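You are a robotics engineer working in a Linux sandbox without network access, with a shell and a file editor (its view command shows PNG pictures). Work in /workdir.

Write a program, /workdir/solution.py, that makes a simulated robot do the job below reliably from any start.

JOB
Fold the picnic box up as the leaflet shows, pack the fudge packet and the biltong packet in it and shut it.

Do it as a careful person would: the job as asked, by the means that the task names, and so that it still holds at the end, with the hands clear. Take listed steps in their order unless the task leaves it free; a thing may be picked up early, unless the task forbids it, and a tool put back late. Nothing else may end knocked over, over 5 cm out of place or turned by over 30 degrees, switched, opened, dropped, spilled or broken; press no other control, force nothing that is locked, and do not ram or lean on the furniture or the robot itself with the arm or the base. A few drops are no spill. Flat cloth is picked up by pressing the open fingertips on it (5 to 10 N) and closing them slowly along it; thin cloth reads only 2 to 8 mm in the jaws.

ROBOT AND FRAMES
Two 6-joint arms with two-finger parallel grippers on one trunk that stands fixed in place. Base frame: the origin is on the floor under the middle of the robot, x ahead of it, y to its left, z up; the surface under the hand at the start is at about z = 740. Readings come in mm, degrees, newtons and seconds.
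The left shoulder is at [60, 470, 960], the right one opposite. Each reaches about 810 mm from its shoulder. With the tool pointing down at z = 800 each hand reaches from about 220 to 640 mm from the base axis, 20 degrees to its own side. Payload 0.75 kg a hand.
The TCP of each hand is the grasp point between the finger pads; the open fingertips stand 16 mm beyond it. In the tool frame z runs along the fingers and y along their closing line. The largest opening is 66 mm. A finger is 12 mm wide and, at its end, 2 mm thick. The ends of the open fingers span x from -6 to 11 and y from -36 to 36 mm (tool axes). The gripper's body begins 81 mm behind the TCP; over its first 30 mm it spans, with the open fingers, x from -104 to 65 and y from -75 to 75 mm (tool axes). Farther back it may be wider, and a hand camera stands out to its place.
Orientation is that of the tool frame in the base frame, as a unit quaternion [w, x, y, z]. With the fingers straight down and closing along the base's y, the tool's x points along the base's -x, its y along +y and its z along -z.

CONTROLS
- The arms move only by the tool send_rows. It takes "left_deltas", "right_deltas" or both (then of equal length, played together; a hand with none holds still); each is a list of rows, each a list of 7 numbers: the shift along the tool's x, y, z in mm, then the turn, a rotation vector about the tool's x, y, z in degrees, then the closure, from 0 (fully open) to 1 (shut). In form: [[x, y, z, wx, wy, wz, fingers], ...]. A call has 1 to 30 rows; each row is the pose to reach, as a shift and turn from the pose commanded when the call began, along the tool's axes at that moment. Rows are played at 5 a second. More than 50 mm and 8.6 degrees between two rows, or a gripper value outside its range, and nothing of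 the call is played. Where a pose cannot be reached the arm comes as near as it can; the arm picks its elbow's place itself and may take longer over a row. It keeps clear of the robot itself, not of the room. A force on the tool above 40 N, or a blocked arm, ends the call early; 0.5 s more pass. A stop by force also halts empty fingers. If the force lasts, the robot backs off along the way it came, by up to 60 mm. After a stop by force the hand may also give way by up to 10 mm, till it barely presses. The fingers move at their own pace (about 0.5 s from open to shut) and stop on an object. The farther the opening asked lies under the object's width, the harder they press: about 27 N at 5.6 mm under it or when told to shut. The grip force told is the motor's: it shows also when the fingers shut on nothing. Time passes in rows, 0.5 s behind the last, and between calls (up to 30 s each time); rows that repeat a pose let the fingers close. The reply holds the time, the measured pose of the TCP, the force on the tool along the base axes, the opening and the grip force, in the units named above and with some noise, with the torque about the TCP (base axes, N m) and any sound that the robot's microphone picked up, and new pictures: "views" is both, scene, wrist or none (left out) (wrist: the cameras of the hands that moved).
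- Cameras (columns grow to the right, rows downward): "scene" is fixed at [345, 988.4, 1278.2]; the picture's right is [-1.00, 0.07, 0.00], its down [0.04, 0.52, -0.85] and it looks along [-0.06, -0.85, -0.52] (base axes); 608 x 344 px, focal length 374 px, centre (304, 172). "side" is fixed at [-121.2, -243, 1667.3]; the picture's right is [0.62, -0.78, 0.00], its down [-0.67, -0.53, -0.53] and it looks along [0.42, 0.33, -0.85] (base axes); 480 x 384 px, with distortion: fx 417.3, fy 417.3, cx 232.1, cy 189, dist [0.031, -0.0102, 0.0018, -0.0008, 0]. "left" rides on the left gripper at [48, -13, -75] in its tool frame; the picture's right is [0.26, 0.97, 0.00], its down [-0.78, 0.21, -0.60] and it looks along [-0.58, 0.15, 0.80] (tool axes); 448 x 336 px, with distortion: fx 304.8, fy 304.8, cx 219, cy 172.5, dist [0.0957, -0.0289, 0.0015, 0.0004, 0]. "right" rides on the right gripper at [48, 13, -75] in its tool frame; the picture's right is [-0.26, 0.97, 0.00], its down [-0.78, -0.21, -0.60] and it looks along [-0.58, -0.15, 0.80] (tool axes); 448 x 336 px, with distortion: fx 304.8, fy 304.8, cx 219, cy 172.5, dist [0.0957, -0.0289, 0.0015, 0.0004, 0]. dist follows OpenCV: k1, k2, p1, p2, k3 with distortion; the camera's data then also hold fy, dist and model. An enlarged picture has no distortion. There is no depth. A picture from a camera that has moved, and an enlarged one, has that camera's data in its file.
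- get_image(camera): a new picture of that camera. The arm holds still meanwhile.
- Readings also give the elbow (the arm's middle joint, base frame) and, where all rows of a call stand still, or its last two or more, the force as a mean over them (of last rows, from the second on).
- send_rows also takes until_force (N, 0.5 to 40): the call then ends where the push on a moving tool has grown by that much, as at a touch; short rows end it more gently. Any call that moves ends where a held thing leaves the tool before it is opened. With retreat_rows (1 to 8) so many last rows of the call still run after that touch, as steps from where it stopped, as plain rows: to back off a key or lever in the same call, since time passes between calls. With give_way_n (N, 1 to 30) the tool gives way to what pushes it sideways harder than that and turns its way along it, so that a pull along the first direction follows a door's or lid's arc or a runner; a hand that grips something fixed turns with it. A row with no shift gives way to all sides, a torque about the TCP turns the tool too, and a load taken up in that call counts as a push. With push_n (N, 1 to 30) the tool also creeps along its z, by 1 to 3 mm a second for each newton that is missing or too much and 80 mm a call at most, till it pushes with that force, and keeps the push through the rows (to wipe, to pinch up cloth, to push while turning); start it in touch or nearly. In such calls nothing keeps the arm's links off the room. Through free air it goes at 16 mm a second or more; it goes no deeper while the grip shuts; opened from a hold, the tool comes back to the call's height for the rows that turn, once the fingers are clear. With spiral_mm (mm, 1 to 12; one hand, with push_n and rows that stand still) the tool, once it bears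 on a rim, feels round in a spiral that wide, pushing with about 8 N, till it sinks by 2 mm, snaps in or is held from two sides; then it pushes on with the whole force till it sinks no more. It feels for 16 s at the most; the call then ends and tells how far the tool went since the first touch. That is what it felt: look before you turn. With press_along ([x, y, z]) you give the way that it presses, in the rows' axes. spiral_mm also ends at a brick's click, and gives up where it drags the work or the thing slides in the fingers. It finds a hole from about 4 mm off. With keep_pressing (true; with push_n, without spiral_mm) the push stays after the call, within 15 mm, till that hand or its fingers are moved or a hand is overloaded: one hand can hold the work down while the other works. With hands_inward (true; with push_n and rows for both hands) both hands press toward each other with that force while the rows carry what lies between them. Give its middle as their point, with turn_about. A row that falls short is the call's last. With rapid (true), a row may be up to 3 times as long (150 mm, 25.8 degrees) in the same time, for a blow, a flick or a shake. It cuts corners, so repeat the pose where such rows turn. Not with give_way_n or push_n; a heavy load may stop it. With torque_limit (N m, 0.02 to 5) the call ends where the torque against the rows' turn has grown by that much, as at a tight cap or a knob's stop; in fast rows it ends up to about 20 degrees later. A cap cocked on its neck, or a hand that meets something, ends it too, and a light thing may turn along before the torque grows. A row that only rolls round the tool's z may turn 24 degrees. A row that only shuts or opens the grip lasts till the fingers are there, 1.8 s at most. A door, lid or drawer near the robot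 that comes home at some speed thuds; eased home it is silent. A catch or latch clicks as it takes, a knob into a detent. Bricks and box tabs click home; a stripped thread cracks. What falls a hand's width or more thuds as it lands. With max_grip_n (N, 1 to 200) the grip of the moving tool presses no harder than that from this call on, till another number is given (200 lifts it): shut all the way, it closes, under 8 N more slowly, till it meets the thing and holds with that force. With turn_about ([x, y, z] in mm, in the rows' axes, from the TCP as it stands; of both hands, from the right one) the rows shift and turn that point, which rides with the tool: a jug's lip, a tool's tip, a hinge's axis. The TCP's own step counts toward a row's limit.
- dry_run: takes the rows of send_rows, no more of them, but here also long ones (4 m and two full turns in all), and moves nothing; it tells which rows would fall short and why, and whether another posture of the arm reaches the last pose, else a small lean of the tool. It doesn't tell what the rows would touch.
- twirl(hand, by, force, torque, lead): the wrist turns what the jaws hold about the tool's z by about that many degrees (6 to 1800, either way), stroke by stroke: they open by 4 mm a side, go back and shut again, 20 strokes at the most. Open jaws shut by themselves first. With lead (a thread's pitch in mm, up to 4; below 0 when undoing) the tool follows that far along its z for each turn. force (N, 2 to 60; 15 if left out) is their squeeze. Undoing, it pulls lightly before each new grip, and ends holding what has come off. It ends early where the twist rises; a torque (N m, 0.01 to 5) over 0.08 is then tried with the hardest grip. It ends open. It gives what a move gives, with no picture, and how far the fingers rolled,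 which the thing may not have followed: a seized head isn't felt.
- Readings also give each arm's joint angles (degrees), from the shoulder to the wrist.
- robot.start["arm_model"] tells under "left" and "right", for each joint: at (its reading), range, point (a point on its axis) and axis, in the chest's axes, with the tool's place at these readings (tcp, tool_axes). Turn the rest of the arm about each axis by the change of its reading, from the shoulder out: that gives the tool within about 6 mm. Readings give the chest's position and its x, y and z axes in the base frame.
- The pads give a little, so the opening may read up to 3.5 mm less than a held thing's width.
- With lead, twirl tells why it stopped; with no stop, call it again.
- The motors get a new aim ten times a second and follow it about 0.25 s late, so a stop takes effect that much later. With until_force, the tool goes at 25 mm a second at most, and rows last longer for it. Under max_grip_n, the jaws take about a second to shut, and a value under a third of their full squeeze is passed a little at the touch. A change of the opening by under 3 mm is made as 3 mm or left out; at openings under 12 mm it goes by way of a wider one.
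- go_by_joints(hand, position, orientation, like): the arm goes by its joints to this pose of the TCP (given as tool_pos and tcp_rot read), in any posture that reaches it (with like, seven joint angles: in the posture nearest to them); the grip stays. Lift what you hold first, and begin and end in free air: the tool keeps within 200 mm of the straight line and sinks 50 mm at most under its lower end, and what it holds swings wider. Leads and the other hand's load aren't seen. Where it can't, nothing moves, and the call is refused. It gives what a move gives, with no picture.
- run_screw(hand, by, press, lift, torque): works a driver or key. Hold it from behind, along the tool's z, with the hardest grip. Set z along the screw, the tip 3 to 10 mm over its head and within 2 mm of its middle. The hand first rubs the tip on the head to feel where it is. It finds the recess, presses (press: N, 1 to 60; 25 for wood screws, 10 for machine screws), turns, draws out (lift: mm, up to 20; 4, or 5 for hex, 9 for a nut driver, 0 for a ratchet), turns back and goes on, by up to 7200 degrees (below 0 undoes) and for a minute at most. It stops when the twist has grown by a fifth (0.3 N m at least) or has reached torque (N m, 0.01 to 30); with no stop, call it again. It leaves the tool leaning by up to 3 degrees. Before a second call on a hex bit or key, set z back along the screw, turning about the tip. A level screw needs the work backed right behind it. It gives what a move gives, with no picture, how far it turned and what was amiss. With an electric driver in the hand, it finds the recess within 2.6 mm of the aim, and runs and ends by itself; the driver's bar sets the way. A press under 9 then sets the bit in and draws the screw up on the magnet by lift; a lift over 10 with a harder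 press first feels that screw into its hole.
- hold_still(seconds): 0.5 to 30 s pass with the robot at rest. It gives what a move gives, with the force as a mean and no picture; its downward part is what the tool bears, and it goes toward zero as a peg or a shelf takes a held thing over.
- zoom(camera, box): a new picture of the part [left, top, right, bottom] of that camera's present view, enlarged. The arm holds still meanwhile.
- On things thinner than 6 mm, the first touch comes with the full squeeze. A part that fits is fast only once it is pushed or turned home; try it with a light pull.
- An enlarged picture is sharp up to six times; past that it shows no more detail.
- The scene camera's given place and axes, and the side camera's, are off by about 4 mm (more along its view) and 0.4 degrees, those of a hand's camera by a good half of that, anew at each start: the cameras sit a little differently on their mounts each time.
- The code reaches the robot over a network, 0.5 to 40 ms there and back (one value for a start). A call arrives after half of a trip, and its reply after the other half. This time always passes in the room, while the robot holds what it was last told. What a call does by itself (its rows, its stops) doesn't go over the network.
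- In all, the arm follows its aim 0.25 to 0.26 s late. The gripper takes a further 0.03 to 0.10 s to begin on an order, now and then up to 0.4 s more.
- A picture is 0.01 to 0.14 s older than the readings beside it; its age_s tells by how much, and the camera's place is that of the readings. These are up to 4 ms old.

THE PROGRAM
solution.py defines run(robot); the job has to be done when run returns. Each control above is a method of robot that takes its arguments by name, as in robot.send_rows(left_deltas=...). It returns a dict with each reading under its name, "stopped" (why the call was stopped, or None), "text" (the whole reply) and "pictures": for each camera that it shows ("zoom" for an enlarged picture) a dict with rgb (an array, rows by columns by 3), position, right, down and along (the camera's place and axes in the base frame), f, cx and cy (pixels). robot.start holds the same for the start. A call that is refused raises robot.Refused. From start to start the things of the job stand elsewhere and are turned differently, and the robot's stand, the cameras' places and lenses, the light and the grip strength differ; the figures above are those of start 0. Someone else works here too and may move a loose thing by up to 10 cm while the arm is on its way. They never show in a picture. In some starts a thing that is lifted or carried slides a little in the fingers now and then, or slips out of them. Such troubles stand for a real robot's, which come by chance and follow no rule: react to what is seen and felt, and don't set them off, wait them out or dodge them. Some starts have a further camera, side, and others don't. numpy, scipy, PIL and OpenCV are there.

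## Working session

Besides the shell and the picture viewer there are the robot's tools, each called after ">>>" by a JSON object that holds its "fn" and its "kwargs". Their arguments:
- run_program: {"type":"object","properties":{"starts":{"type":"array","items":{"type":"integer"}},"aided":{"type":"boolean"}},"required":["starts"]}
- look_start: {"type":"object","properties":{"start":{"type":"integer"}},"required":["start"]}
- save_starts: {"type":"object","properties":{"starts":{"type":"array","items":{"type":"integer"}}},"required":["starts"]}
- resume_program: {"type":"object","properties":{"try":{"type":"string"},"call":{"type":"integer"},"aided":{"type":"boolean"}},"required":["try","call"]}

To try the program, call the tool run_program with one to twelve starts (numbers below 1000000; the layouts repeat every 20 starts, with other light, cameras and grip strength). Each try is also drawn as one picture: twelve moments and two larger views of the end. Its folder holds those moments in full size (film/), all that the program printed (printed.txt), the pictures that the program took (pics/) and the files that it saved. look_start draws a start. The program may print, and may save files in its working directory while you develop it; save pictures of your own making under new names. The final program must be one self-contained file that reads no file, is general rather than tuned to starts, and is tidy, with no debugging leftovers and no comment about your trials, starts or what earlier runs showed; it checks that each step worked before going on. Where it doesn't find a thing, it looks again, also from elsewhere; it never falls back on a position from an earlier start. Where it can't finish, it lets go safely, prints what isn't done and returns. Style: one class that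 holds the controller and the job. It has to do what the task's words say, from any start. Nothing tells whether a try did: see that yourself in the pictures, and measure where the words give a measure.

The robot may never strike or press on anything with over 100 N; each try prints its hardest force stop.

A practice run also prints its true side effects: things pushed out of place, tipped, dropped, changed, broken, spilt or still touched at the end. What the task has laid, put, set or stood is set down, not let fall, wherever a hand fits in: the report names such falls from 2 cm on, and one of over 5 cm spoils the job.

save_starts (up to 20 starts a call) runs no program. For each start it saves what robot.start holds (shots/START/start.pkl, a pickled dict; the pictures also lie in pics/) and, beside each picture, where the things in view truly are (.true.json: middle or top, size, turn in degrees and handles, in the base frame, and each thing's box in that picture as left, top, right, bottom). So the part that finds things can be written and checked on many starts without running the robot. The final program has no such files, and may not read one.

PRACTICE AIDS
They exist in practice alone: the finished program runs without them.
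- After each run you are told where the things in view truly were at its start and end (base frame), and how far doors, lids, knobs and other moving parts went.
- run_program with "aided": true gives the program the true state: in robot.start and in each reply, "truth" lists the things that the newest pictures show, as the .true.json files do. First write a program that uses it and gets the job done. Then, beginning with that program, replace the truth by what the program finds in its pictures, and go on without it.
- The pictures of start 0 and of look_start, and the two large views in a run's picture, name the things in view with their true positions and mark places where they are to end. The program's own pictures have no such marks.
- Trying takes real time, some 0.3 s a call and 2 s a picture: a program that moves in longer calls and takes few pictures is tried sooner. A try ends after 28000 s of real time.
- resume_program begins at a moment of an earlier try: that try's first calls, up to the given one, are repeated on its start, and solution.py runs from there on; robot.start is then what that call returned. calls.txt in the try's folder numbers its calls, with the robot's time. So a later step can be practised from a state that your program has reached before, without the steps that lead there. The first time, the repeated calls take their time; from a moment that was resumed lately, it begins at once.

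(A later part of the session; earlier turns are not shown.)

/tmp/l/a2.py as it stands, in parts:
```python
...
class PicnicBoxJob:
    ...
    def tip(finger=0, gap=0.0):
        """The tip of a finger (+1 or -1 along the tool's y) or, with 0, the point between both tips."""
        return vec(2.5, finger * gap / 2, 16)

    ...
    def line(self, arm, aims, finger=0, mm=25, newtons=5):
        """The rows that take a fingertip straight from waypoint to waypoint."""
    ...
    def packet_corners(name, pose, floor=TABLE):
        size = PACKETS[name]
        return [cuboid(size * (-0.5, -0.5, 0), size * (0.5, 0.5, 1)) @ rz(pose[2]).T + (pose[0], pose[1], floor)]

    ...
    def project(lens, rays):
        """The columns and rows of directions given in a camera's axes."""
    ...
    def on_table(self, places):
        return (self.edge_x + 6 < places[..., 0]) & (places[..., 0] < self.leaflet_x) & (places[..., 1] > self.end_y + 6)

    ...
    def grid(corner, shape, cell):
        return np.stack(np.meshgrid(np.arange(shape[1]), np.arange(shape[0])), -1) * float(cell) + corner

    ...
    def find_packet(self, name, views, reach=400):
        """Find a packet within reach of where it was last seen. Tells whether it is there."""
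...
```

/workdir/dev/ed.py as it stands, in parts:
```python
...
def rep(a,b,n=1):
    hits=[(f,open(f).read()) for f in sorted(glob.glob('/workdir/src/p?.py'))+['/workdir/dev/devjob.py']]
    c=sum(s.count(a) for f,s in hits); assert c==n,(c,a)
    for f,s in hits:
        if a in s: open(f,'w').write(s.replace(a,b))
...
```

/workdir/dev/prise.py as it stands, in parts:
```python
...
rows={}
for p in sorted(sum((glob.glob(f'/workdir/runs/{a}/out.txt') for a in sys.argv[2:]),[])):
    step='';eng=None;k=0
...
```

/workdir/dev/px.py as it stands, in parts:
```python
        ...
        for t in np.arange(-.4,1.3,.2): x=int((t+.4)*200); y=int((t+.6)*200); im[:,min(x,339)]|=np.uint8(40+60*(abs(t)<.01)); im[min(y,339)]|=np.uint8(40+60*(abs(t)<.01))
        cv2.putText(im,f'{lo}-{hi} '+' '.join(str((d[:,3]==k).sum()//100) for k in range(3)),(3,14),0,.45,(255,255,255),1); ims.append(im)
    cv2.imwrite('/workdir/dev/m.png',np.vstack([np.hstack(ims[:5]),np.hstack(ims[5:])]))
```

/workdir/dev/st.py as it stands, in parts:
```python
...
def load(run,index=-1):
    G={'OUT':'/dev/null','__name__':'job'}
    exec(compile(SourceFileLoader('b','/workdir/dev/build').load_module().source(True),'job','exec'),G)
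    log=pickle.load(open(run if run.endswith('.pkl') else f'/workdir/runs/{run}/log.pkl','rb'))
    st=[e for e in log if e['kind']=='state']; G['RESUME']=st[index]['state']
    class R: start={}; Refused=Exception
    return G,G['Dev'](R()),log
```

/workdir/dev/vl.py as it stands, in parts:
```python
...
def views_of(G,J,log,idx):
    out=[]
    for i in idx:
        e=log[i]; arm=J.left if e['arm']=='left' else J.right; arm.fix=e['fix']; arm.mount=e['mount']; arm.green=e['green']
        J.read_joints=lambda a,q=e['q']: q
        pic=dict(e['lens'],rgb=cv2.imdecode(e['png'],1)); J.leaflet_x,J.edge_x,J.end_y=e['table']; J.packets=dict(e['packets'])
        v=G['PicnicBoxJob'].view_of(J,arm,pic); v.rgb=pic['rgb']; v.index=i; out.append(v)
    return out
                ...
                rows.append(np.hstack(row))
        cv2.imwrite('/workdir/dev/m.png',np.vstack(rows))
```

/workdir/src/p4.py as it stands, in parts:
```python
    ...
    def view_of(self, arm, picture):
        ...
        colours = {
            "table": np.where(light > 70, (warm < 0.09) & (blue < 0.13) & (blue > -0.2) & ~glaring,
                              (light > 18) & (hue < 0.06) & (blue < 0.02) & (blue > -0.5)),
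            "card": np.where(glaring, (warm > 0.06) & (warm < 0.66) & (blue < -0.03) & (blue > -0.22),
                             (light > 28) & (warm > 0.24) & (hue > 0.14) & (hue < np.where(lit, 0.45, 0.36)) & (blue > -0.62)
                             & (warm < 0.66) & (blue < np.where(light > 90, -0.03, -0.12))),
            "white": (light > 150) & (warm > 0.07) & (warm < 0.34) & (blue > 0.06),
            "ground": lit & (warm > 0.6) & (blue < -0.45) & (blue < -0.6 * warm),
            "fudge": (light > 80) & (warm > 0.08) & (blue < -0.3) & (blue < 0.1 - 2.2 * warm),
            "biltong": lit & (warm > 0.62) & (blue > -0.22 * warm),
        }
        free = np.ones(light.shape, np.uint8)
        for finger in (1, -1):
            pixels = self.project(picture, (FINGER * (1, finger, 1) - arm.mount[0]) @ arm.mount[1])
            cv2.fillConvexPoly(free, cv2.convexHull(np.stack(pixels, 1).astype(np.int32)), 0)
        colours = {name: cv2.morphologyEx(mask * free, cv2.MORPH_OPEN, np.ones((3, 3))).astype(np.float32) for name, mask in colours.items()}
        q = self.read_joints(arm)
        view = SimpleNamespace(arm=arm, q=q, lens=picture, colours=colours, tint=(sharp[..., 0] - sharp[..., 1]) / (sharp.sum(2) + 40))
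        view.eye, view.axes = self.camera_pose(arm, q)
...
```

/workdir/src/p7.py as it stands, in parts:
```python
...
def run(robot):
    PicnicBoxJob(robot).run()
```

```bash
cd /workdir; grep -l "packet is not between" runs/*/out.txt; grep -h "set down" runs/05[3-6]*/out.txt | sed -E 's/.*err \[[^ ]+ [^ ]+ ([^]]+)\].*/\1/' | sort -n | tail -5 | tr '\n' ' '; cat > dev/pk.py <<'E'
#!/usr/bin/env python3
"""pk.py RUN... : replay the single-view packet sightings"""
import os; os.environ['OMP_NUM_THREADS']=os.environ['OPENBLAS_NUM_THREADS']='1'
import sys,glob,pickle,numpy as np,cv2
sys.path.insert(0,'/workdir/dev'); import st,vl
def one(run):
    G,J,log=st.load(run); out=[]
    for i,e in enumerate(log):
        if e['kind']=='view' and e['caller'] in CALL: out.append((run,i,e['n'],e['caller']))
    return out
if __name__=='__main__':
    log=pickle.load(open('/workdir/runs/056_start1/log.pkl','rb'))
    from collections import Counter
    print(Counter(str(e['caller']) for e in log if e['kind']=='view'))
    e=[e for e in log if e['kind']=='view' and e['n']==703][0]; print(e['truth'],e['gauge'],e['packets'],e['fresh'])
E
python3 dev/pk.py; grep -n "def find_packet" -A14 dev/build dev/dev*.py | head -40; ls dev
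```

```text
runs/055_start12/out.txt
runs/055_start19/out.txt
runs/056_start1/out.txt
2.3 2.6 3.5 4.0 13.9 Counter({'snap': 342, 'check_box': 84, 'carry': 34})
{'picnic box': {'name': 'picnic box', 'centre': [352.0, -44.0, 741.0], 'size': [173.0, 183.0, 3.0], 'yaw': 0.0, 'tilt': 0, 'foot_top_z': [740.0, 743.0]}, 'fudge packet': {'name': 'fudge packet', 'centre': [283.0, -246.0, 749.0], 'size': [110.0, 45.0, 22.0], 'yaw': 90.0, 'tilt': 0, 'foot_top_z': [738.0, 760.0]}, 'picnic box inside': {'name': 'picnic box inside', 'top': [352.0, -42.0, 743.0], 'size': [146.0, 146.0], 'yaw': 0.0}, 'biltong packet': {'name': 'biltong packet', 'centre': [384.0, -43.0, 754.0], 'size': [120.0, 50.0, 22.0], 'yaw': 90.0, 'tilt': 0, 'foot_top_z': [743.0, 765.0]}, 'picnic box front wall': {'name': 'picnic box front wall', 'centre': [353.0, -136.0, 768.0], 'moves': 'turns', 'axis': [-1.0, 0.0, 0.0], 'pivot': [353.0, -135.0, 741.0], 'now': 89.5, 'shut_open': [90.0, 0.0]}, 'picnic box wall top': {'name': 'picnic box wall top', 'centre': [353.0, -132.0, 795.0], 'moves': 'turns', 'axis': [-1.0, 0.0, 0.0], 'pivot': [353.0, -136.0, 795.0], 'now': 81.0, 'shut_open': [90.0, 0.0]}, 'picnic box right front ear': {'name': 'picnic box right front ear', 'centre': [409.0, -132.0, 767.0], 'handles': [[387.0, -132.0, 762.0]], 'moves': 'turns', 'axis': [0.02, 0.0, -1.0], 'pivot': [439.0, -132.0, 769.0], 'now': 89.6, 'shut_open': [90.0, 0.0]}, 'picnic box right side': {'name': 'picnic box right side', 'centre': [438.0, -44.0, 768.0], 'moves': 'turns', 'axis': [0.0, -1.0, 0.0], 'pivot': [439.0, -44.0, 741.0], 'now': 91.4, 'shut_open': [90.0, 0.0]}, 'picnic box inner wall': {'name': 'picnic box inner wall', 'centre': [353.0, -129.0, 769.0], 'handles': [[353.0, -128.0, 751.0]], 'moves': 'turns', 'axis': [-1.0, 0.0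, 0.0], 'pivot': [353.0, -129.0, 796.0], 'now': 98.1, 'shut_open': [90.0, 0.0]}, 'soap mould leaflet': {'name': 'soap mould leaflet', 'centre': [576.0, -126.0, 873.0], 'size': [420.0, 193.0, 265.0], 'yaw': 90.0, 'tilt': 0, 'foot_top_z': [740.0, 1005.0]}, 'picnic box left front ear': {'name': 'picnic box left front ear', 'centre': [296.0, -132.0, 768.0], 'handles': [[318.0, -133.0, 757.0]], 'moves': 'turns', 'axis': [0.0, 0.0, 1.0], 'pivot': [266.0, -132.0, 769.0], 'now': 89.6, 'shut_open': [90.0, 0.0]}, 'picnic box left side': {'name': 'picnic box left side', 'centre': [266.0, -44.0, 768.0], 'moves': 'turns', 'axis': [0.0, 1.0, 0.0], 'pivot': [266.0, -44.0, 741.0], 'now': 90.3, 'shut_open': [90.0, 0.0]}, 'picnic box back wall': {'name': 'picnic box back wall', 'centre': [352.0, 74.0, 745.0], 'moves': 'turns', 'axis': [1.0, 0.0, 0.0], 'pivot': [352.0, 48.0, 741.0], 'now': 8.6, 'shut_open': [90.0, 0.0]}, 'picnic box right back ear': {'name': 'picnic box right back ear', 'centre': [409.0, 39.0, 767.0], 'handles': [[387.0, 35.0, 762.0]], 'moves': 'turns', 'axis': [-0.02, 0.0, 1.0], 'pivot': [438.0, 45.0, 769.0], 'now': 100.8, 'shut_open': [90.0, 0.0]}, 'picnic box leaflet': {'name': 'picnic box leaflet', 'centre': [574.0, 311.0, 873.0], 'size': [420.0, 193.0, 265.0], 'yaw': -90.0, 'tilt': 0, 'foot_top_z': [740.0, 1005.0]}, 'picnic box left back ear': {'name': 'picnic box left back ear', 'centre': [295.0, 43.0, 768.0], 'handles': [[318.0, 42.0, 757.0]], 'moves': 'turns', 'axis': [0.0, 0.0, -1.0], 'pivot': [266.0, 44.0, 769.0], 'now': 92.7, 'shut_open': [90.0, 0.0]}, 'picnic box right lid wing': {'name': 'picnic box right lid wing', 'centre': [432.0, 182.0, 793.0], 'handles': [[430.0, 190.0, 812.0]], 'moves': 'turns', 'axis': [0.0, -0.96, -0.26], 'pivot': [434.0, 184.0, 772.0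], 'now': 95.9, 'shut_open': [90.0, 0.0]}, 'picnic box lid': {'name': 'picnic box lid', 'centre': [352.0, 184.0, 772.0], 'moves': 'turns', 'axis': [1.0, 0.0, 0.0], 'pivot': [352.0, 100.0, 749.0], 'now': 6.6, 'shut_open': [90.0, 0.0]}, 'picnic box lid flap': {'name': 'picnic box lid flap', 'centre': [352.0, 271.0, 817.0], 'handles': [[352.0, 273.0, 832.0]], 'moves': 'turns', 'axis': [1.0, 0.0, 0.0], 'pivot': [352.0, 267.0, 795.0], 'now': 65.7, 'shut_open': [90.0, 0.0]}, 'picnic box left lid wing': {'name': 'picnic box left lid wing', 'centre': [272.0, 181.0, 793.0], 'handles': [[273.0, 189.0, 812.0]], 'moves': 'turns', 'axis': [0.0, 0.96, 0.26], 'pivot': [270.0, 184.0, 772.0], 'now': 95.5, 'shut_open': [90.0, 0.0]}, 'storm lamp leaflet': {'name': 'storm lamp leaflet', 'centre': [576.0, 748.0, 873.0], 'size': [420.0, 193.0, 265.0], 'yaw': 90.0, 'tilt': 0, 'foot_top_z': [740.0, 1005.0]}} [-2.7 -0.9 -0.1] {'biltong': array([381. , -40.3,  90.2]), 'fudge': array([ 281. , -248.9,   90. ])} {'fudge packet', 'picnic box inside', 'picnic box right side', 'picnic box left front ear', 'picnic box front wall', 'picnic box left side', 'picnic box right front ear', 'picnic box lid flap', 'picnic box wall top', 'picnic box lid', 'picnic box left lid wing', 'picnic box leaflet', 'picnic box inner wall', 'picnic box right lid wing', 'picnic box', 'biltong packet'}
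_st.py
an.py
arm.py
ba.py
blank.png
blank_raw.png
br
build
cal.py
calls.py
devjob.py
e1.py
e10.py
e11.py
e12.py
e13.py
e14.py
e15.py
e16.py
e17.py
e18.py
e19.py
e2.py
e20.py
e21.py
e22.py
e23.py
e24.py
e25.py
e26.py
e27.py
e28.py
e29.py
e3.py
e30.py
e31.py
e32.py
e33.py
e34.py
e4.py
e40.py
e41.py
e5.py
e6.py
e7.py
e8.py
e9.py
ed.py
fr.py
fr2.py
fr3.py
fr4.py
geo.py
kin.py
l2
lay.py
lib.py
loc
m.png
m2.png
mk
mont.py
pk.py
prim.py
prise.py
px.py
rs
scene0.png
scene12.png
scene18.png
scene6.png
shots.py
show
sim.py
sim2.py
st.py
st1.py
st2.py
st3.py
st4.py
st5.py
states.py
stiff.py
strk.py
summ.py
sw.sh
syn.py
t.py
tab.py
tail.py
tp.py
tv.py
tv2.py
vis.py
vl.py
x1.py
```

```bash
cd /workdir; for s in 12 19; do grep -B4 "packet is not between" runs/055_start$s/out.txt | cut -c1-170; done; cat > dev/pk.py <<'E'
#!/usr/bin/env python3
"""pk.py stats|eval RUN... : colours on the packets' tops / replay of the single-view packet sightings"""
import os; os.environ['OMP_NUM_THREADS']=os.environ['OPENBLAS_NUM_THREADS']='1'
import sys,glob,pickle,numpy as np,cv2
sys.path.insert(0,'/workdir/dev'); import st,vl
def true_pose(e,name):
    t=e['truth'].get(name+' packet')
    return None if t is None or name+' packet' not in e['fresh'] else (np.array([t['centre'][0]+e['gauge'][0],t['centre'][1]+e['gauge'][1],t['yaw']]),t['foot_top_z'][0])
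def picks(log):
    V=[(i,e) for i,e in enumerate(log) if e['kind']=='view' and e.get('packets')]
    ns=[e['n'] for i,e in V]
    return [(i,e) for i,e in V if e['caller']=='carry' or (e['caller']=='snap' and ns.count(e['n'])==1)]
def stats(run):
    G,J,log=st.load(run); out={'fudge':[],'biltong':[]}
    for i,e in picks(log):
        v=vl.views_of(G,J,log,[i])[0]; rgb=cv2.GaussianBlur(v.rgb.astype(np.float32),(0,0),0.8)+4
        for name in out:
            t=true_pose(e,name)
            if t is None or t[1]>741: continue
            s=G['PACKETS'][name]; P=np.array([(a*(s[0]/2-7),b*(s[1]/2-7),22) for a in np.linspace(-1,1,15) for b in (-1,1)])@G['rz'](t[0][2]).T+(t[0][0],t[0][1],740)
            r=(P-v.eye)@v.axes; c,w=J.project(v.lens,r); ok=(c>2)&(c<445)&(w>2)&(w<333)&(r[:,2]>0)
            for x,y in zip(c[ok].astype(int),w[ok].astype(int)):
                p=rgb[y,x]; out[name].append((np.log(p[0]/p[1])-v.arm.green[0],np.log(p[2]/p[1])-v.arm.green[1],p.max(),v.colours[name][y,x],v.colours['table'][y,x],v.colours['card'][y,x]))
    return run,{k:np.array(a) for k,a in out.items()}
def replay(run):
    G,J,log=st.load(run); out=[]; J.note=lambda *a: None
    for i,e in picks(log):
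        v=vl.views_of(G,J,log,[i])[0]; tip=G['PicnicBoxJob'].true_pose(J,v.arm,v.q)[0]
        name=min(e['packets'],key=lambda n: np.hypot(*(e['packets'][n][:2]-tip[:2]))) if e['caller']=='carry' else min(e['packets'],key=lambda n: np.hypot(np.clip(e['packets'][n][0],290,420)-tip[0],min(e['packets'][n][1]-130,0)-tip[1]))
        t=true_pose(e,name)
        if t is None: continue
        if e['caller']=='carry' and np.hypot(*(t[0][:2]-tip[:2]))>20: continue
        J.packets=dict(e['packets']); ok=G['PicnicBoxJob'].find_packet(J,name,[v],40 if e['caller']=='carry' else 160); d=J.packets[name]-t[0]; d[2]=(d[2]+90)%180-90; d[:2]=(G['rz'](-t[0][2])@np.r_[d[:2],0])[:2]
        out.append((run,e['n'],e['caller'],name,ok,d))
    return out
if __name__=='__main__':
    from multiprocessing import Pool
    runs=[os.path.basename(p) for a in sys.argv[2:] for p in sorted(glob.glob(f'/workdir/runs/{a}'))]
    if sys.argv[1]=='stats':
        R=Pool(2).map(stats,runs,1); pickle.dump(R,open('/tmp/pk.pkl','wb'))
        for run,o in R:
            s=run[-8:]
            for k,a in o.items():
                if len(a): m=(a[:,3]==0)&(a[:,2]>150); s+=f' | {k} n={len(a)} own {a[:,3].mean():.2f} table {a[:,4].mean():.2f} card {a[:,5].mean():.2f} miss {np.median(a[m,:3],0).round(2).tolist() if m.any() else ""}'
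            print(s)
    else:
        R=sum(Pool(2).map(replay,runs,1),[])
        for r in R:
            if not r[4] or abs(r[5][0])>5 or abs(r[5][1])>3.5 or abs(r[5][2])>3: print(r[0][-10:],*r[1:])
        for c in ('carry','snap'):
            E=np.array([r[5] for r in R if r[4] and r[2]==c]); print(c,len(E),'of',sum(r[2]==c for r in R),'mean',E.mean(0),'rms',np.sqrt((E**2).mean(0)))
E
python3 dev/pk.py stats '056*' '055*'
```

```text
[458] t=830 missing 0.0
[460] t=832 packet biltong [418.5 -256.1 -3.0] 5573.5 ERR [-1.2 0.7 0.0] z 751.0 tilt 0
      moved biltong packet [424.0, -258.0, 751.0] 177.0 -> [490.0, -309.0, 751.0] 176.0 tilt 0
[466] t=842 gripped R + [48.8 -210.9 5.2] - [48.8 -210.9 5.2] err [-1.0 0.4 -0.8] F [-1.6 -0.4 1.9] gap 0.0 gf 0.1 | fs:91 ns:91 fbe:101 nbe:97 ffe:90 nfe:90 fw:90 wt:81 
[467] t=842 TROUBLE the biltong packet is not between the fingers | fs:91 ns:91 fbe:101 nbe:97 ffe:90 nfe:90 fw:90 wt:81 iw:98 bw:8 l:6 fwg:96 nwg:95 fl:65 [-0.4 -0.0 0.1
[535] t=948 missing 0.0
[539] t=951 packet biltong [491.9 -224.7 0.4] 5353.7 ERR [1.3 2.7 0.5] z 751.0 tilt 0
[545] t=959 gripped R + [119.0 -153.8 5.7] - [119.3 -202.1 5.9] err [-0.2 1.3 -0.2] F [0.3 -0.8 4.1] gap 48.3 gf 5.1 | fs:91 ns:90 fbe:93 nbe:102 ffe:90 nfe:90 fw:90 wt:8
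[546] STOP stopped in row 5 (right hand): the held thing left the tool; the commanded pose is now the measured one
[548] t=961 TROUBLE the biltong packet is not between the fingers | fs:91 ns:90 fbe:93 nbe:102 ffe:90 nfe:90 fw:90 wt:81 iw:98 bw:9 l:7 fwg:95 nwg:96 fl:65 [0.2 -1.6 -0.4
6_start0 | fudge n=483 own 0.92 table 0.00 card 0.00 miss [0.15000000596046448, -0.30000001192092896, 257.95001220703125] | biltong n=363 own 0.68 table 0.00 card 0.00 miss [0.5, 0.07999999821186066, 250.4199981689453]
6_start1 | fudge n=1862 own 0.30 table 0.00 card 0.02 miss [0.05999999865889549, -0.23999999463558197, 258.19000244140625] | biltong n=804 own 0.60 table 0.00 card 0.00 miss [0.49000000953674316, 0.10000000149011612, 254.07000732421875]
_start10 | fudge n=375 own 0.94 table 0.00 card 0.00 miss [0.25, -0.4000000059604645, 205.02999877929688] | biltong n=295 own 0.73 table 0.00 card 0.00 miss [0.5299999713897705, 0.07999999821186066, 229.02999877929688]
_start11 | fudge n=402 own 0.95 table 0.00 card 0.00 miss [0.28999999165534973, -0.6100000143051147, 193.8000030517578] | biltong n=431 own 0.75 table 0.00 card 0.00 miss [0.5400000214576721, 0.07999999821186066, 228.75]
_start14 | fudge n=284 own 0.94 table 0.00 card 0.00 miss [0.20999999344348907, -0.3400000035762787, 192.42999267578125] | biltong n=211 own 0.73 table 0.00 card 0.00 miss [0.5400000214576721, 0.07000000029802322, 214.63999938964844]
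_start16 | fudge n=356 own 0.81 table 0.00 card 0.00 miss [0.05999999865889549, -0.49000000953674316, 258.8999938964844] | biltong n=250 own 0.66 table 0.00 card 0.00 miss [0.47999998927116394, 0.07000000029802322, 251.67999267578125]
_start18 | fudge n=252 own 0.89 table 0.00 card 0.00 miss [0.28999999165534973, -0.5099999904632568, 211.3300018310547] | biltong n=291 own 0.66 table 0.00 card 0.00 miss [0.550000011920929, 0.07999999821186066, 217.97000122070312]
6_start3 | fudge n=586 own 0.43 table 0.00 card 0.00 miss [0.05000000074505806, -0.4699999988079071, 258.3999938964844] | biltong n=456 own 0.77 table 0.00 card 0.00 miss [0.3499999940395355, 0.10000000149011612, 246.5800018310547]
6_start4 | fudge n=430 own 0.97 table 0.00 card 0.00 miss [0.27000001072883606, -0.47999998927116394, 182.97000122070312] | biltong n=342 own 0.68 table 0.00 card 0.00 miss [0.5199999809265137, 0.07999999821186066, 224.74000549316406]
6_start6 | fudge n=436 own 0.99 table 0.00 card 0.00 miss [0.2199999988079071, -0.38999998569488525, 227.61000061035156] | biltong n=377 own 0.67 table 0.00 card 0.00 miss [0.5099999904632568, 0.09000000357627869, 249.55999755859375]
6_start8 | fudge n=296 own 0.95 table 0.00 card 0.00 miss [0.28999999165534973, -0.75, 234.3699951171875] | biltong n=233 own 0.73 table 0.00 card 0.00 miss [0.41999998688697815, 0.07999999821186066, 238.9499969482422]
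6_start9 | fudge n=428 own 0.90 table 0.00 card 0.00 miss [0.14000000059604645, -0.28999999165534973, 234.30999755859375] | biltong n=346 own 0.80 table 0.00 card 0.00 miss [0.5, 0.07999999821186066, 238.7100067138672]
5_start0 | fudge n=259 own 0.83 table 0.00 card 0.01 miss [0.14000000059604645, -0.2800000011920929, 258.45001220703125] | biltong n=239 own 0.69 table 0.00 card 0.00 miss [0.47999998927116394, 0.07999999821186066, 251.2899932861328]
5_start1 | fudge n=272 own 0.17 table 0.00 card 0.01 miss [0.05000000074505806, -0.20999999344348907, 258.3900146484375] | biltong n=224 own 0.62 table 0.00 card 0.00 miss [0.4699999988079071, 0.10000000149011612, 256.3800048828125]
_start12 | fudge n=403 own 0.93 table 0.00 card 0.00 miss [0.07000000029802322, -0.47999998927116394, 258.5899963378906] | biltong n=345 own 0.69 table 0.00 card 0.00 miss [0.47999998927116394, 0.07000000029802322, 249.2100067138672]
_start13 | fudge n=361 own 0.79 table 0.00 card 0.00 miss [0.07999999821186066, -0.30000001192092896, 258.489990234375] | biltong n=297 own 0.74 table 0.00 card 0.00 miss [0.5299999713897705, 0.03999999910593033, 192.8300018310547]
_start15 | fudge n=226 own 0.89 table 0.00 card 0.00 miss [0.2800000011920929, -0.49000000953674316, 229.16000366210938] | biltong n=298 own 0.73 table 0.00 card 0.00 miss [0.5600000023841858, 0.07999999821186066, 240.9600067138672]
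_start17 | fudge n=354 own 0.93 table 0.00 card 0.00 miss [0.2800000011920929, -0.4699999988079071, 194.4199981689453] | biltong n=293 own 0.49 table 0.00 card 0.00 miss [0.5600000023841858, 0.07000000029802322, 212.89999389648438]
_start19 | fudge n=471 own 0.72 table 0.00 card 0.00 miss [0.10999999940395355, -0.28999999165534973, 217.30999755859375] | biltong n=410 own 0.72 table 0.00 card 0.00 miss [0.49000000953674316, 0.09000000357627869, 219.67999267578125]
5_start2 | fudge n=406 own 0.88 table 0.00 card 0.00 miss [0.11999999731779099, -0.25, 244.22000122070312] | biltong n=335 own 0.87 table 0.00 card 0.00 miss [0.49000000953674316, 0.07999999821186066, 241.16000366210938]
5_start3 | fudge n=196 own 0.25 table 0.00 card 0.00 miss [0.03999999910593033, -0.4399999976158142, 258.4599914550781] | biltong n=199 own 0.72 table 0.00 card 0.00 miss [0.4300000071525574, 0.10000000149011612, 248.60000610351562]
5_start5 | fudge n=417 own 0.98 table 0.00 card 0.00 miss [0.2199999988079071, -0.4099999964237213, 233.66000366210938] | biltong n=366 own 0.77 table 0.00 card 0.00 miss [0.5099999904632568, 0.07000000029802322, 246.64999389648438]
5_start7 | fudge n=448 own 0.98 table 0.00 card 0.00 miss [0.2199999988079071, -0.4699999988079071, 204.58999633789062] | biltong n=453 own 0.72 table 0.00 card 0.00 miss [0.5, 0.07999999821186066, 233.92999267578125]
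5_start8 | fudge n=296 own 0.92 table 0.00 card 0.00 miss [0.23000000417232513, -0.7699999809265137, 253.7899932861328] | biltong n=233 own 0.65 table 0.00 card 0.00 miss [0.49000000953674316, 0.07999999821186066, 240.38999938964844]
```

```bash
cd /workdir; cat > /tmp/c.py <<'E'
import os; os.environ['OMP_NUM_THREADS']='1'
import sys,glob,pickle,numpy as np,cv2
sys.path.insert(0,'/workdir/dev'); import st,vl,pk
def one(run):
    G,J,log=st.load(run); A=[];B=[]
    idx=[i for i,e in enumerate(log) if e['kind']=='view' and e.get('packets') and e['caller']!='check_box'][::3]
    for i in idx:
        e=log[i]; t=pk.true_pose(e,'fudge')
        v=vl.views_of(G,J,log,[i])[0]; rgb=cv2.GaussianBlur(v.rgb.astype(np.float32),(0,0),0.8)+4
        F=np.stack([np.log(rgb[...,0]/rgb[...,1])-v.arm.green[0],np.log(rgb[...,2]/rgb[...,1])-v.arm.green[1],rgb.max(2)],-1)
        m=np.zeros(rgb.shape[:2],np.uint8)
        tt=e['truth'].get('fudge packet')
        if tt is None: continue
        P=J.packet_corners('fudge',np.array([tt['centre'][0]+e['gauge'][0],tt['centre'][1]+e['gauge'][1],tt['yaw']]))[0]; r=(P-v.eye)@v.axes
        if (r[:,2]>5).all(): cv2.fillConvexPoly(m,cv2.convexHull(np.stack(J.project(v.lens,r),1).astype(np.int32)),1)
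        elif (r[:,2]>5).any(): continue
        inn=cv2.erode(m,np.ones((11,11)))>0; out=cv2.dilate(m,np.ones((31,31)))==0
        g=J.grid(np.array([100,-500]),(250,250),4); g=g[J.on_table(g)]; r=(np.c_[g,np.full(len(g),740)]-v.eye)@v.axes; c,w=J.project(v.lens,r); ok=(c>2)&(c<445)&(w>2)&(w<333)&(r[:,2]>0); c,w=c[ok].astype(int),w[ok].astype(int)
        A.append(F[w,c][inn[w,c]]); B.append(F[w,c][out[w,c]])
    return np.vstack(A),np.vstack(B)
if __name__=='__main__':
    from multiprocessing import Pool
    runs=[os.path.basename(p) for p in sorted(glob.glob('/workdir/runs/05[56]*'))]
    R=Pool(2).map(one,runs,1); pickle.dump(R,open('/tmp/c.pkl','wb'))
    ims=[]
    for lo,hi in ((80,150),(150,200),(200,240),(240,300)):
        im=np.zeros((400,400,3),np.uint8)
        for k,ch in ((0,2),(1,1)):
            X=np.vstack([r[k] for r in R]); X=X[(X[:,2]>lo)&(X[:,2]<=hi)]
            H=np.histogram2d(-X[:,1],X[:,0],bins=100,range=((-0.3,1.3),(-0.2,0.8)))[0]; im[...,ch]=cv2.resize(np.clip(np.log1p(H)*35,0,255).astype(np.uint8),(400,400),interpolation=0)
        for b in (0,-.2,-.4,-.8): y=int((-b+.3)/1.6*400); cv2.line(im,(0,y),(399,y),(255,80,80)); cv2.putText(im,str(b),(360,y),0,.4,(255,255,255))
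        for a in (0,.1,.2,.4): x=int((a+.2)*400); cv2.line(im,(x,0),(x,399),(255,80,80)); cv2.putText(im,str(a),(x,395),0,.4,(255,255,255))
        cv2.putText(im,f'{lo}-{hi}',(5,15),0,.5,(255,255,255)); ims.append(im)
    cv2.imwrite('/workdir/dev/m.png',np.hstack(ims))
E
time python3 /tmp/c.py
```

```text
real	0m29.212s
user	0m53.557s
sys	0m1.130s
```

View /workdir/dev/m.png

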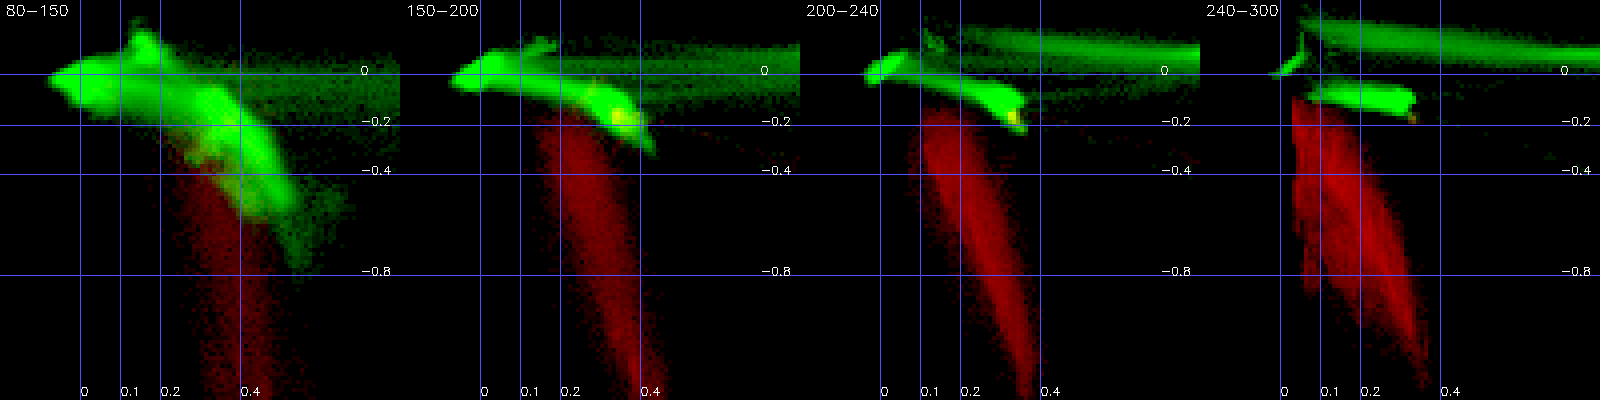

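```bash
cd /workdir; cat dev/ed.py; cat > /tmp/e.py <<'E'
import sys; sys.path.insert(0,'/workdir/dev')
from ed import *
rep('''            "fudge": (light > 80) & (warm > 0.08) & (blue < -0.3) & (blue < 0.1 - 2.2 * warm),
            "biltong": lit & (warm > 0.62) & (blue > -0.22 * warm),
''','''            "fudge": np.where(light > 160, (warm > 0) & (warm < 0.5) & (blue < -0.1 - 0.7 * warm),
                              (light > 80) & (warm > 0.08) & (blue < -0.3) & (blue < 0.1 - 2.2 * warm)),
            "biltong": lit & (warm > 0.62) & (blue > -0.22 * warm) | (light > 170) & (warm > 0.38) & (blue > 0),
''')
E
python3 dev/pk.py eval '056*' | tail -22; python3 /tmp/e.py; echo; python3 dev/pk.py eval '056*' '055*' | tail -30
```

```text
import glob
def rep(a,b,n=1):
    hits=[(f,open(f).read()) for f in sorted(glob.glob('/workdir/src/p?.py'))+['/workdir/dev/devjob.py']]
    c=sum(s.count(a) for f,s in hits); assert c==n,(c,a)
    for f,s in hits:
        if a in s: open(f,'w').write(s.replace(a,b))
def cut(a,b,new):
    "replace from a up to (not including) b"
    hits=[(f,s) for f in sorted(glob.glob('/workdir/src/p?.py'))+['/workdir/dev/devjob.py'] for s in [open(f).read()] if a in s]; assert len(hits)==1 and hits[0][1].count(a)==1,a
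    f,s=hits[0]; i=s.index(a); j=s.index(b,i+1) if b else len(s); open(f,'w').write(s[:i]+new+s[j:])
56_start16 408 snap biltong True [-7.7  2.8  0.6]
056_start3 10 snap fudge False [1.1 0.2 0. ]
056_start3 31 snap fudge False [1.  1.2 0. ]
056_start3 38 carry fudge True [ 9.7 -0.5  0. ]
056_start3 45 carry fudge True [19.1 -0.2  0. ]
056_start3 57 carry fudge True [9.1 0.3 0. ]
056_start3 63 snap fudge False [9.1 0.3 0. ]
056_start3 82 snap fudge False [ 4.9 -0.1  0. ]
056_start3 286 snap fudge False [-1.   0.4  0. ]
056_start3 456 snap fudge False [-1.2  0.4  0. ]
056_start3 587 snap fudge False [-2.2  1.3  0.7]
056_start4 431 snap biltong True [-0.5  3.9 -1.6]
056_start6 429 snap biltong True [-1.5  4.9 -1.7]
056_start9 9 snap biltong True [-1.2 -3.9 -0. ]
056_start9 10 snap fudge False [ 1.2 -2.1 -1.5]
056_start9 31 snap biltong True [ 3.5 -4.5 -0.4]
056_start9 32 snap fudge False [ 1.4 -2.  -1.5]
056_start9 55 snap biltong True [ 3.6 -4.3 -0.3]
056_start9 56 snap fudge True [-5.4 -2.9 -1. ]
056_start9 511 snap fudge False [ 0.5 -1.  -0.2]
carry 66 of 66 mean [-6.   0.3 -0.1] rms [13.4  1.4  0.6]
snap 140 of 174 mean [-0.5 -0.1 -0.1] rms [2.5 2.3 0.5]

056_start9 9 snap biltong True [-1.6 -4.5  0. ]
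056_start9 31 snap biltong True [ 3.6 -5.1 -0.1]
056_start9 55 snap biltong True [ 3.7 -4.8 -0.4]
056_start9 56 snap fudge True [-6.5 -3.  -1. ]
55_start13 9 snap biltong True [-1.3 -4.6  0.9]
55_start13 10 snap fudge True [0.1 3.8 1. ]
55_start13 26 snap biltong True [-0.8 -4.1  0.8]
55_start13 295 snap biltong True [ 0.3 -6.2  0.8]
55_start13 296 snap fudge True [2.  4.6 0. ]
55_start13 420 snap biltong True [-0.2 -5.   0.6]
55_start13 421 snap fudge True [2.4 4.7 0. ]
55_start13 539 snap biltong True [ 0.1 -5.5  0.6]
55_start13 556 carry biltong True [ 1.2 -5.7  0.6]
55_start13 574 snap fudge True [2.6 4.6 0. ]
55_start13 579 carry fudge True [-0.5  4.1  0. ]
55_start17 9 snap biltong True [ 0.5 -4.4 -1. ]
55_start17 29 snap biltong True [-0.5 -4.2 -1.5]
55_start17 30 snap fudge True [ 1.6  5.6 -1.8]
055_start2 31 snap biltong True [-2.4 -5.4 -0.8]
055_start2 48 snap biltong True [-1.7 -5.9 -1. ]
055_start2 363 snap biltong True [-1.4 -4.2 -1. ]
055_start2 364 snap fudge True [-1.1 -4.  -0.1]
055_start2 516 snap biltong True [-1.5 -5.5 -0.6]
055_start2 608 snap biltong True [-1.5 -5.  -1. ]
055_start2 643 snap biltong True [-5.  -0.2  0.5]
055_start7 33 snap biltong True [ 3.9  3.6 -0.9]
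055_start7 522 snap biltong True [ 3.4  4.1 -1. ]
055_start7 557 snap biltong True [ 5.6 -0.9  0.3]
carry 105 of 105 mean [-0.7  0.1 -0.1] rms [2.  1.6 0.6]
snap 312 of 312 mean [-0.3  0.  -0.1] rms [2.5 2.4 0.6]
```

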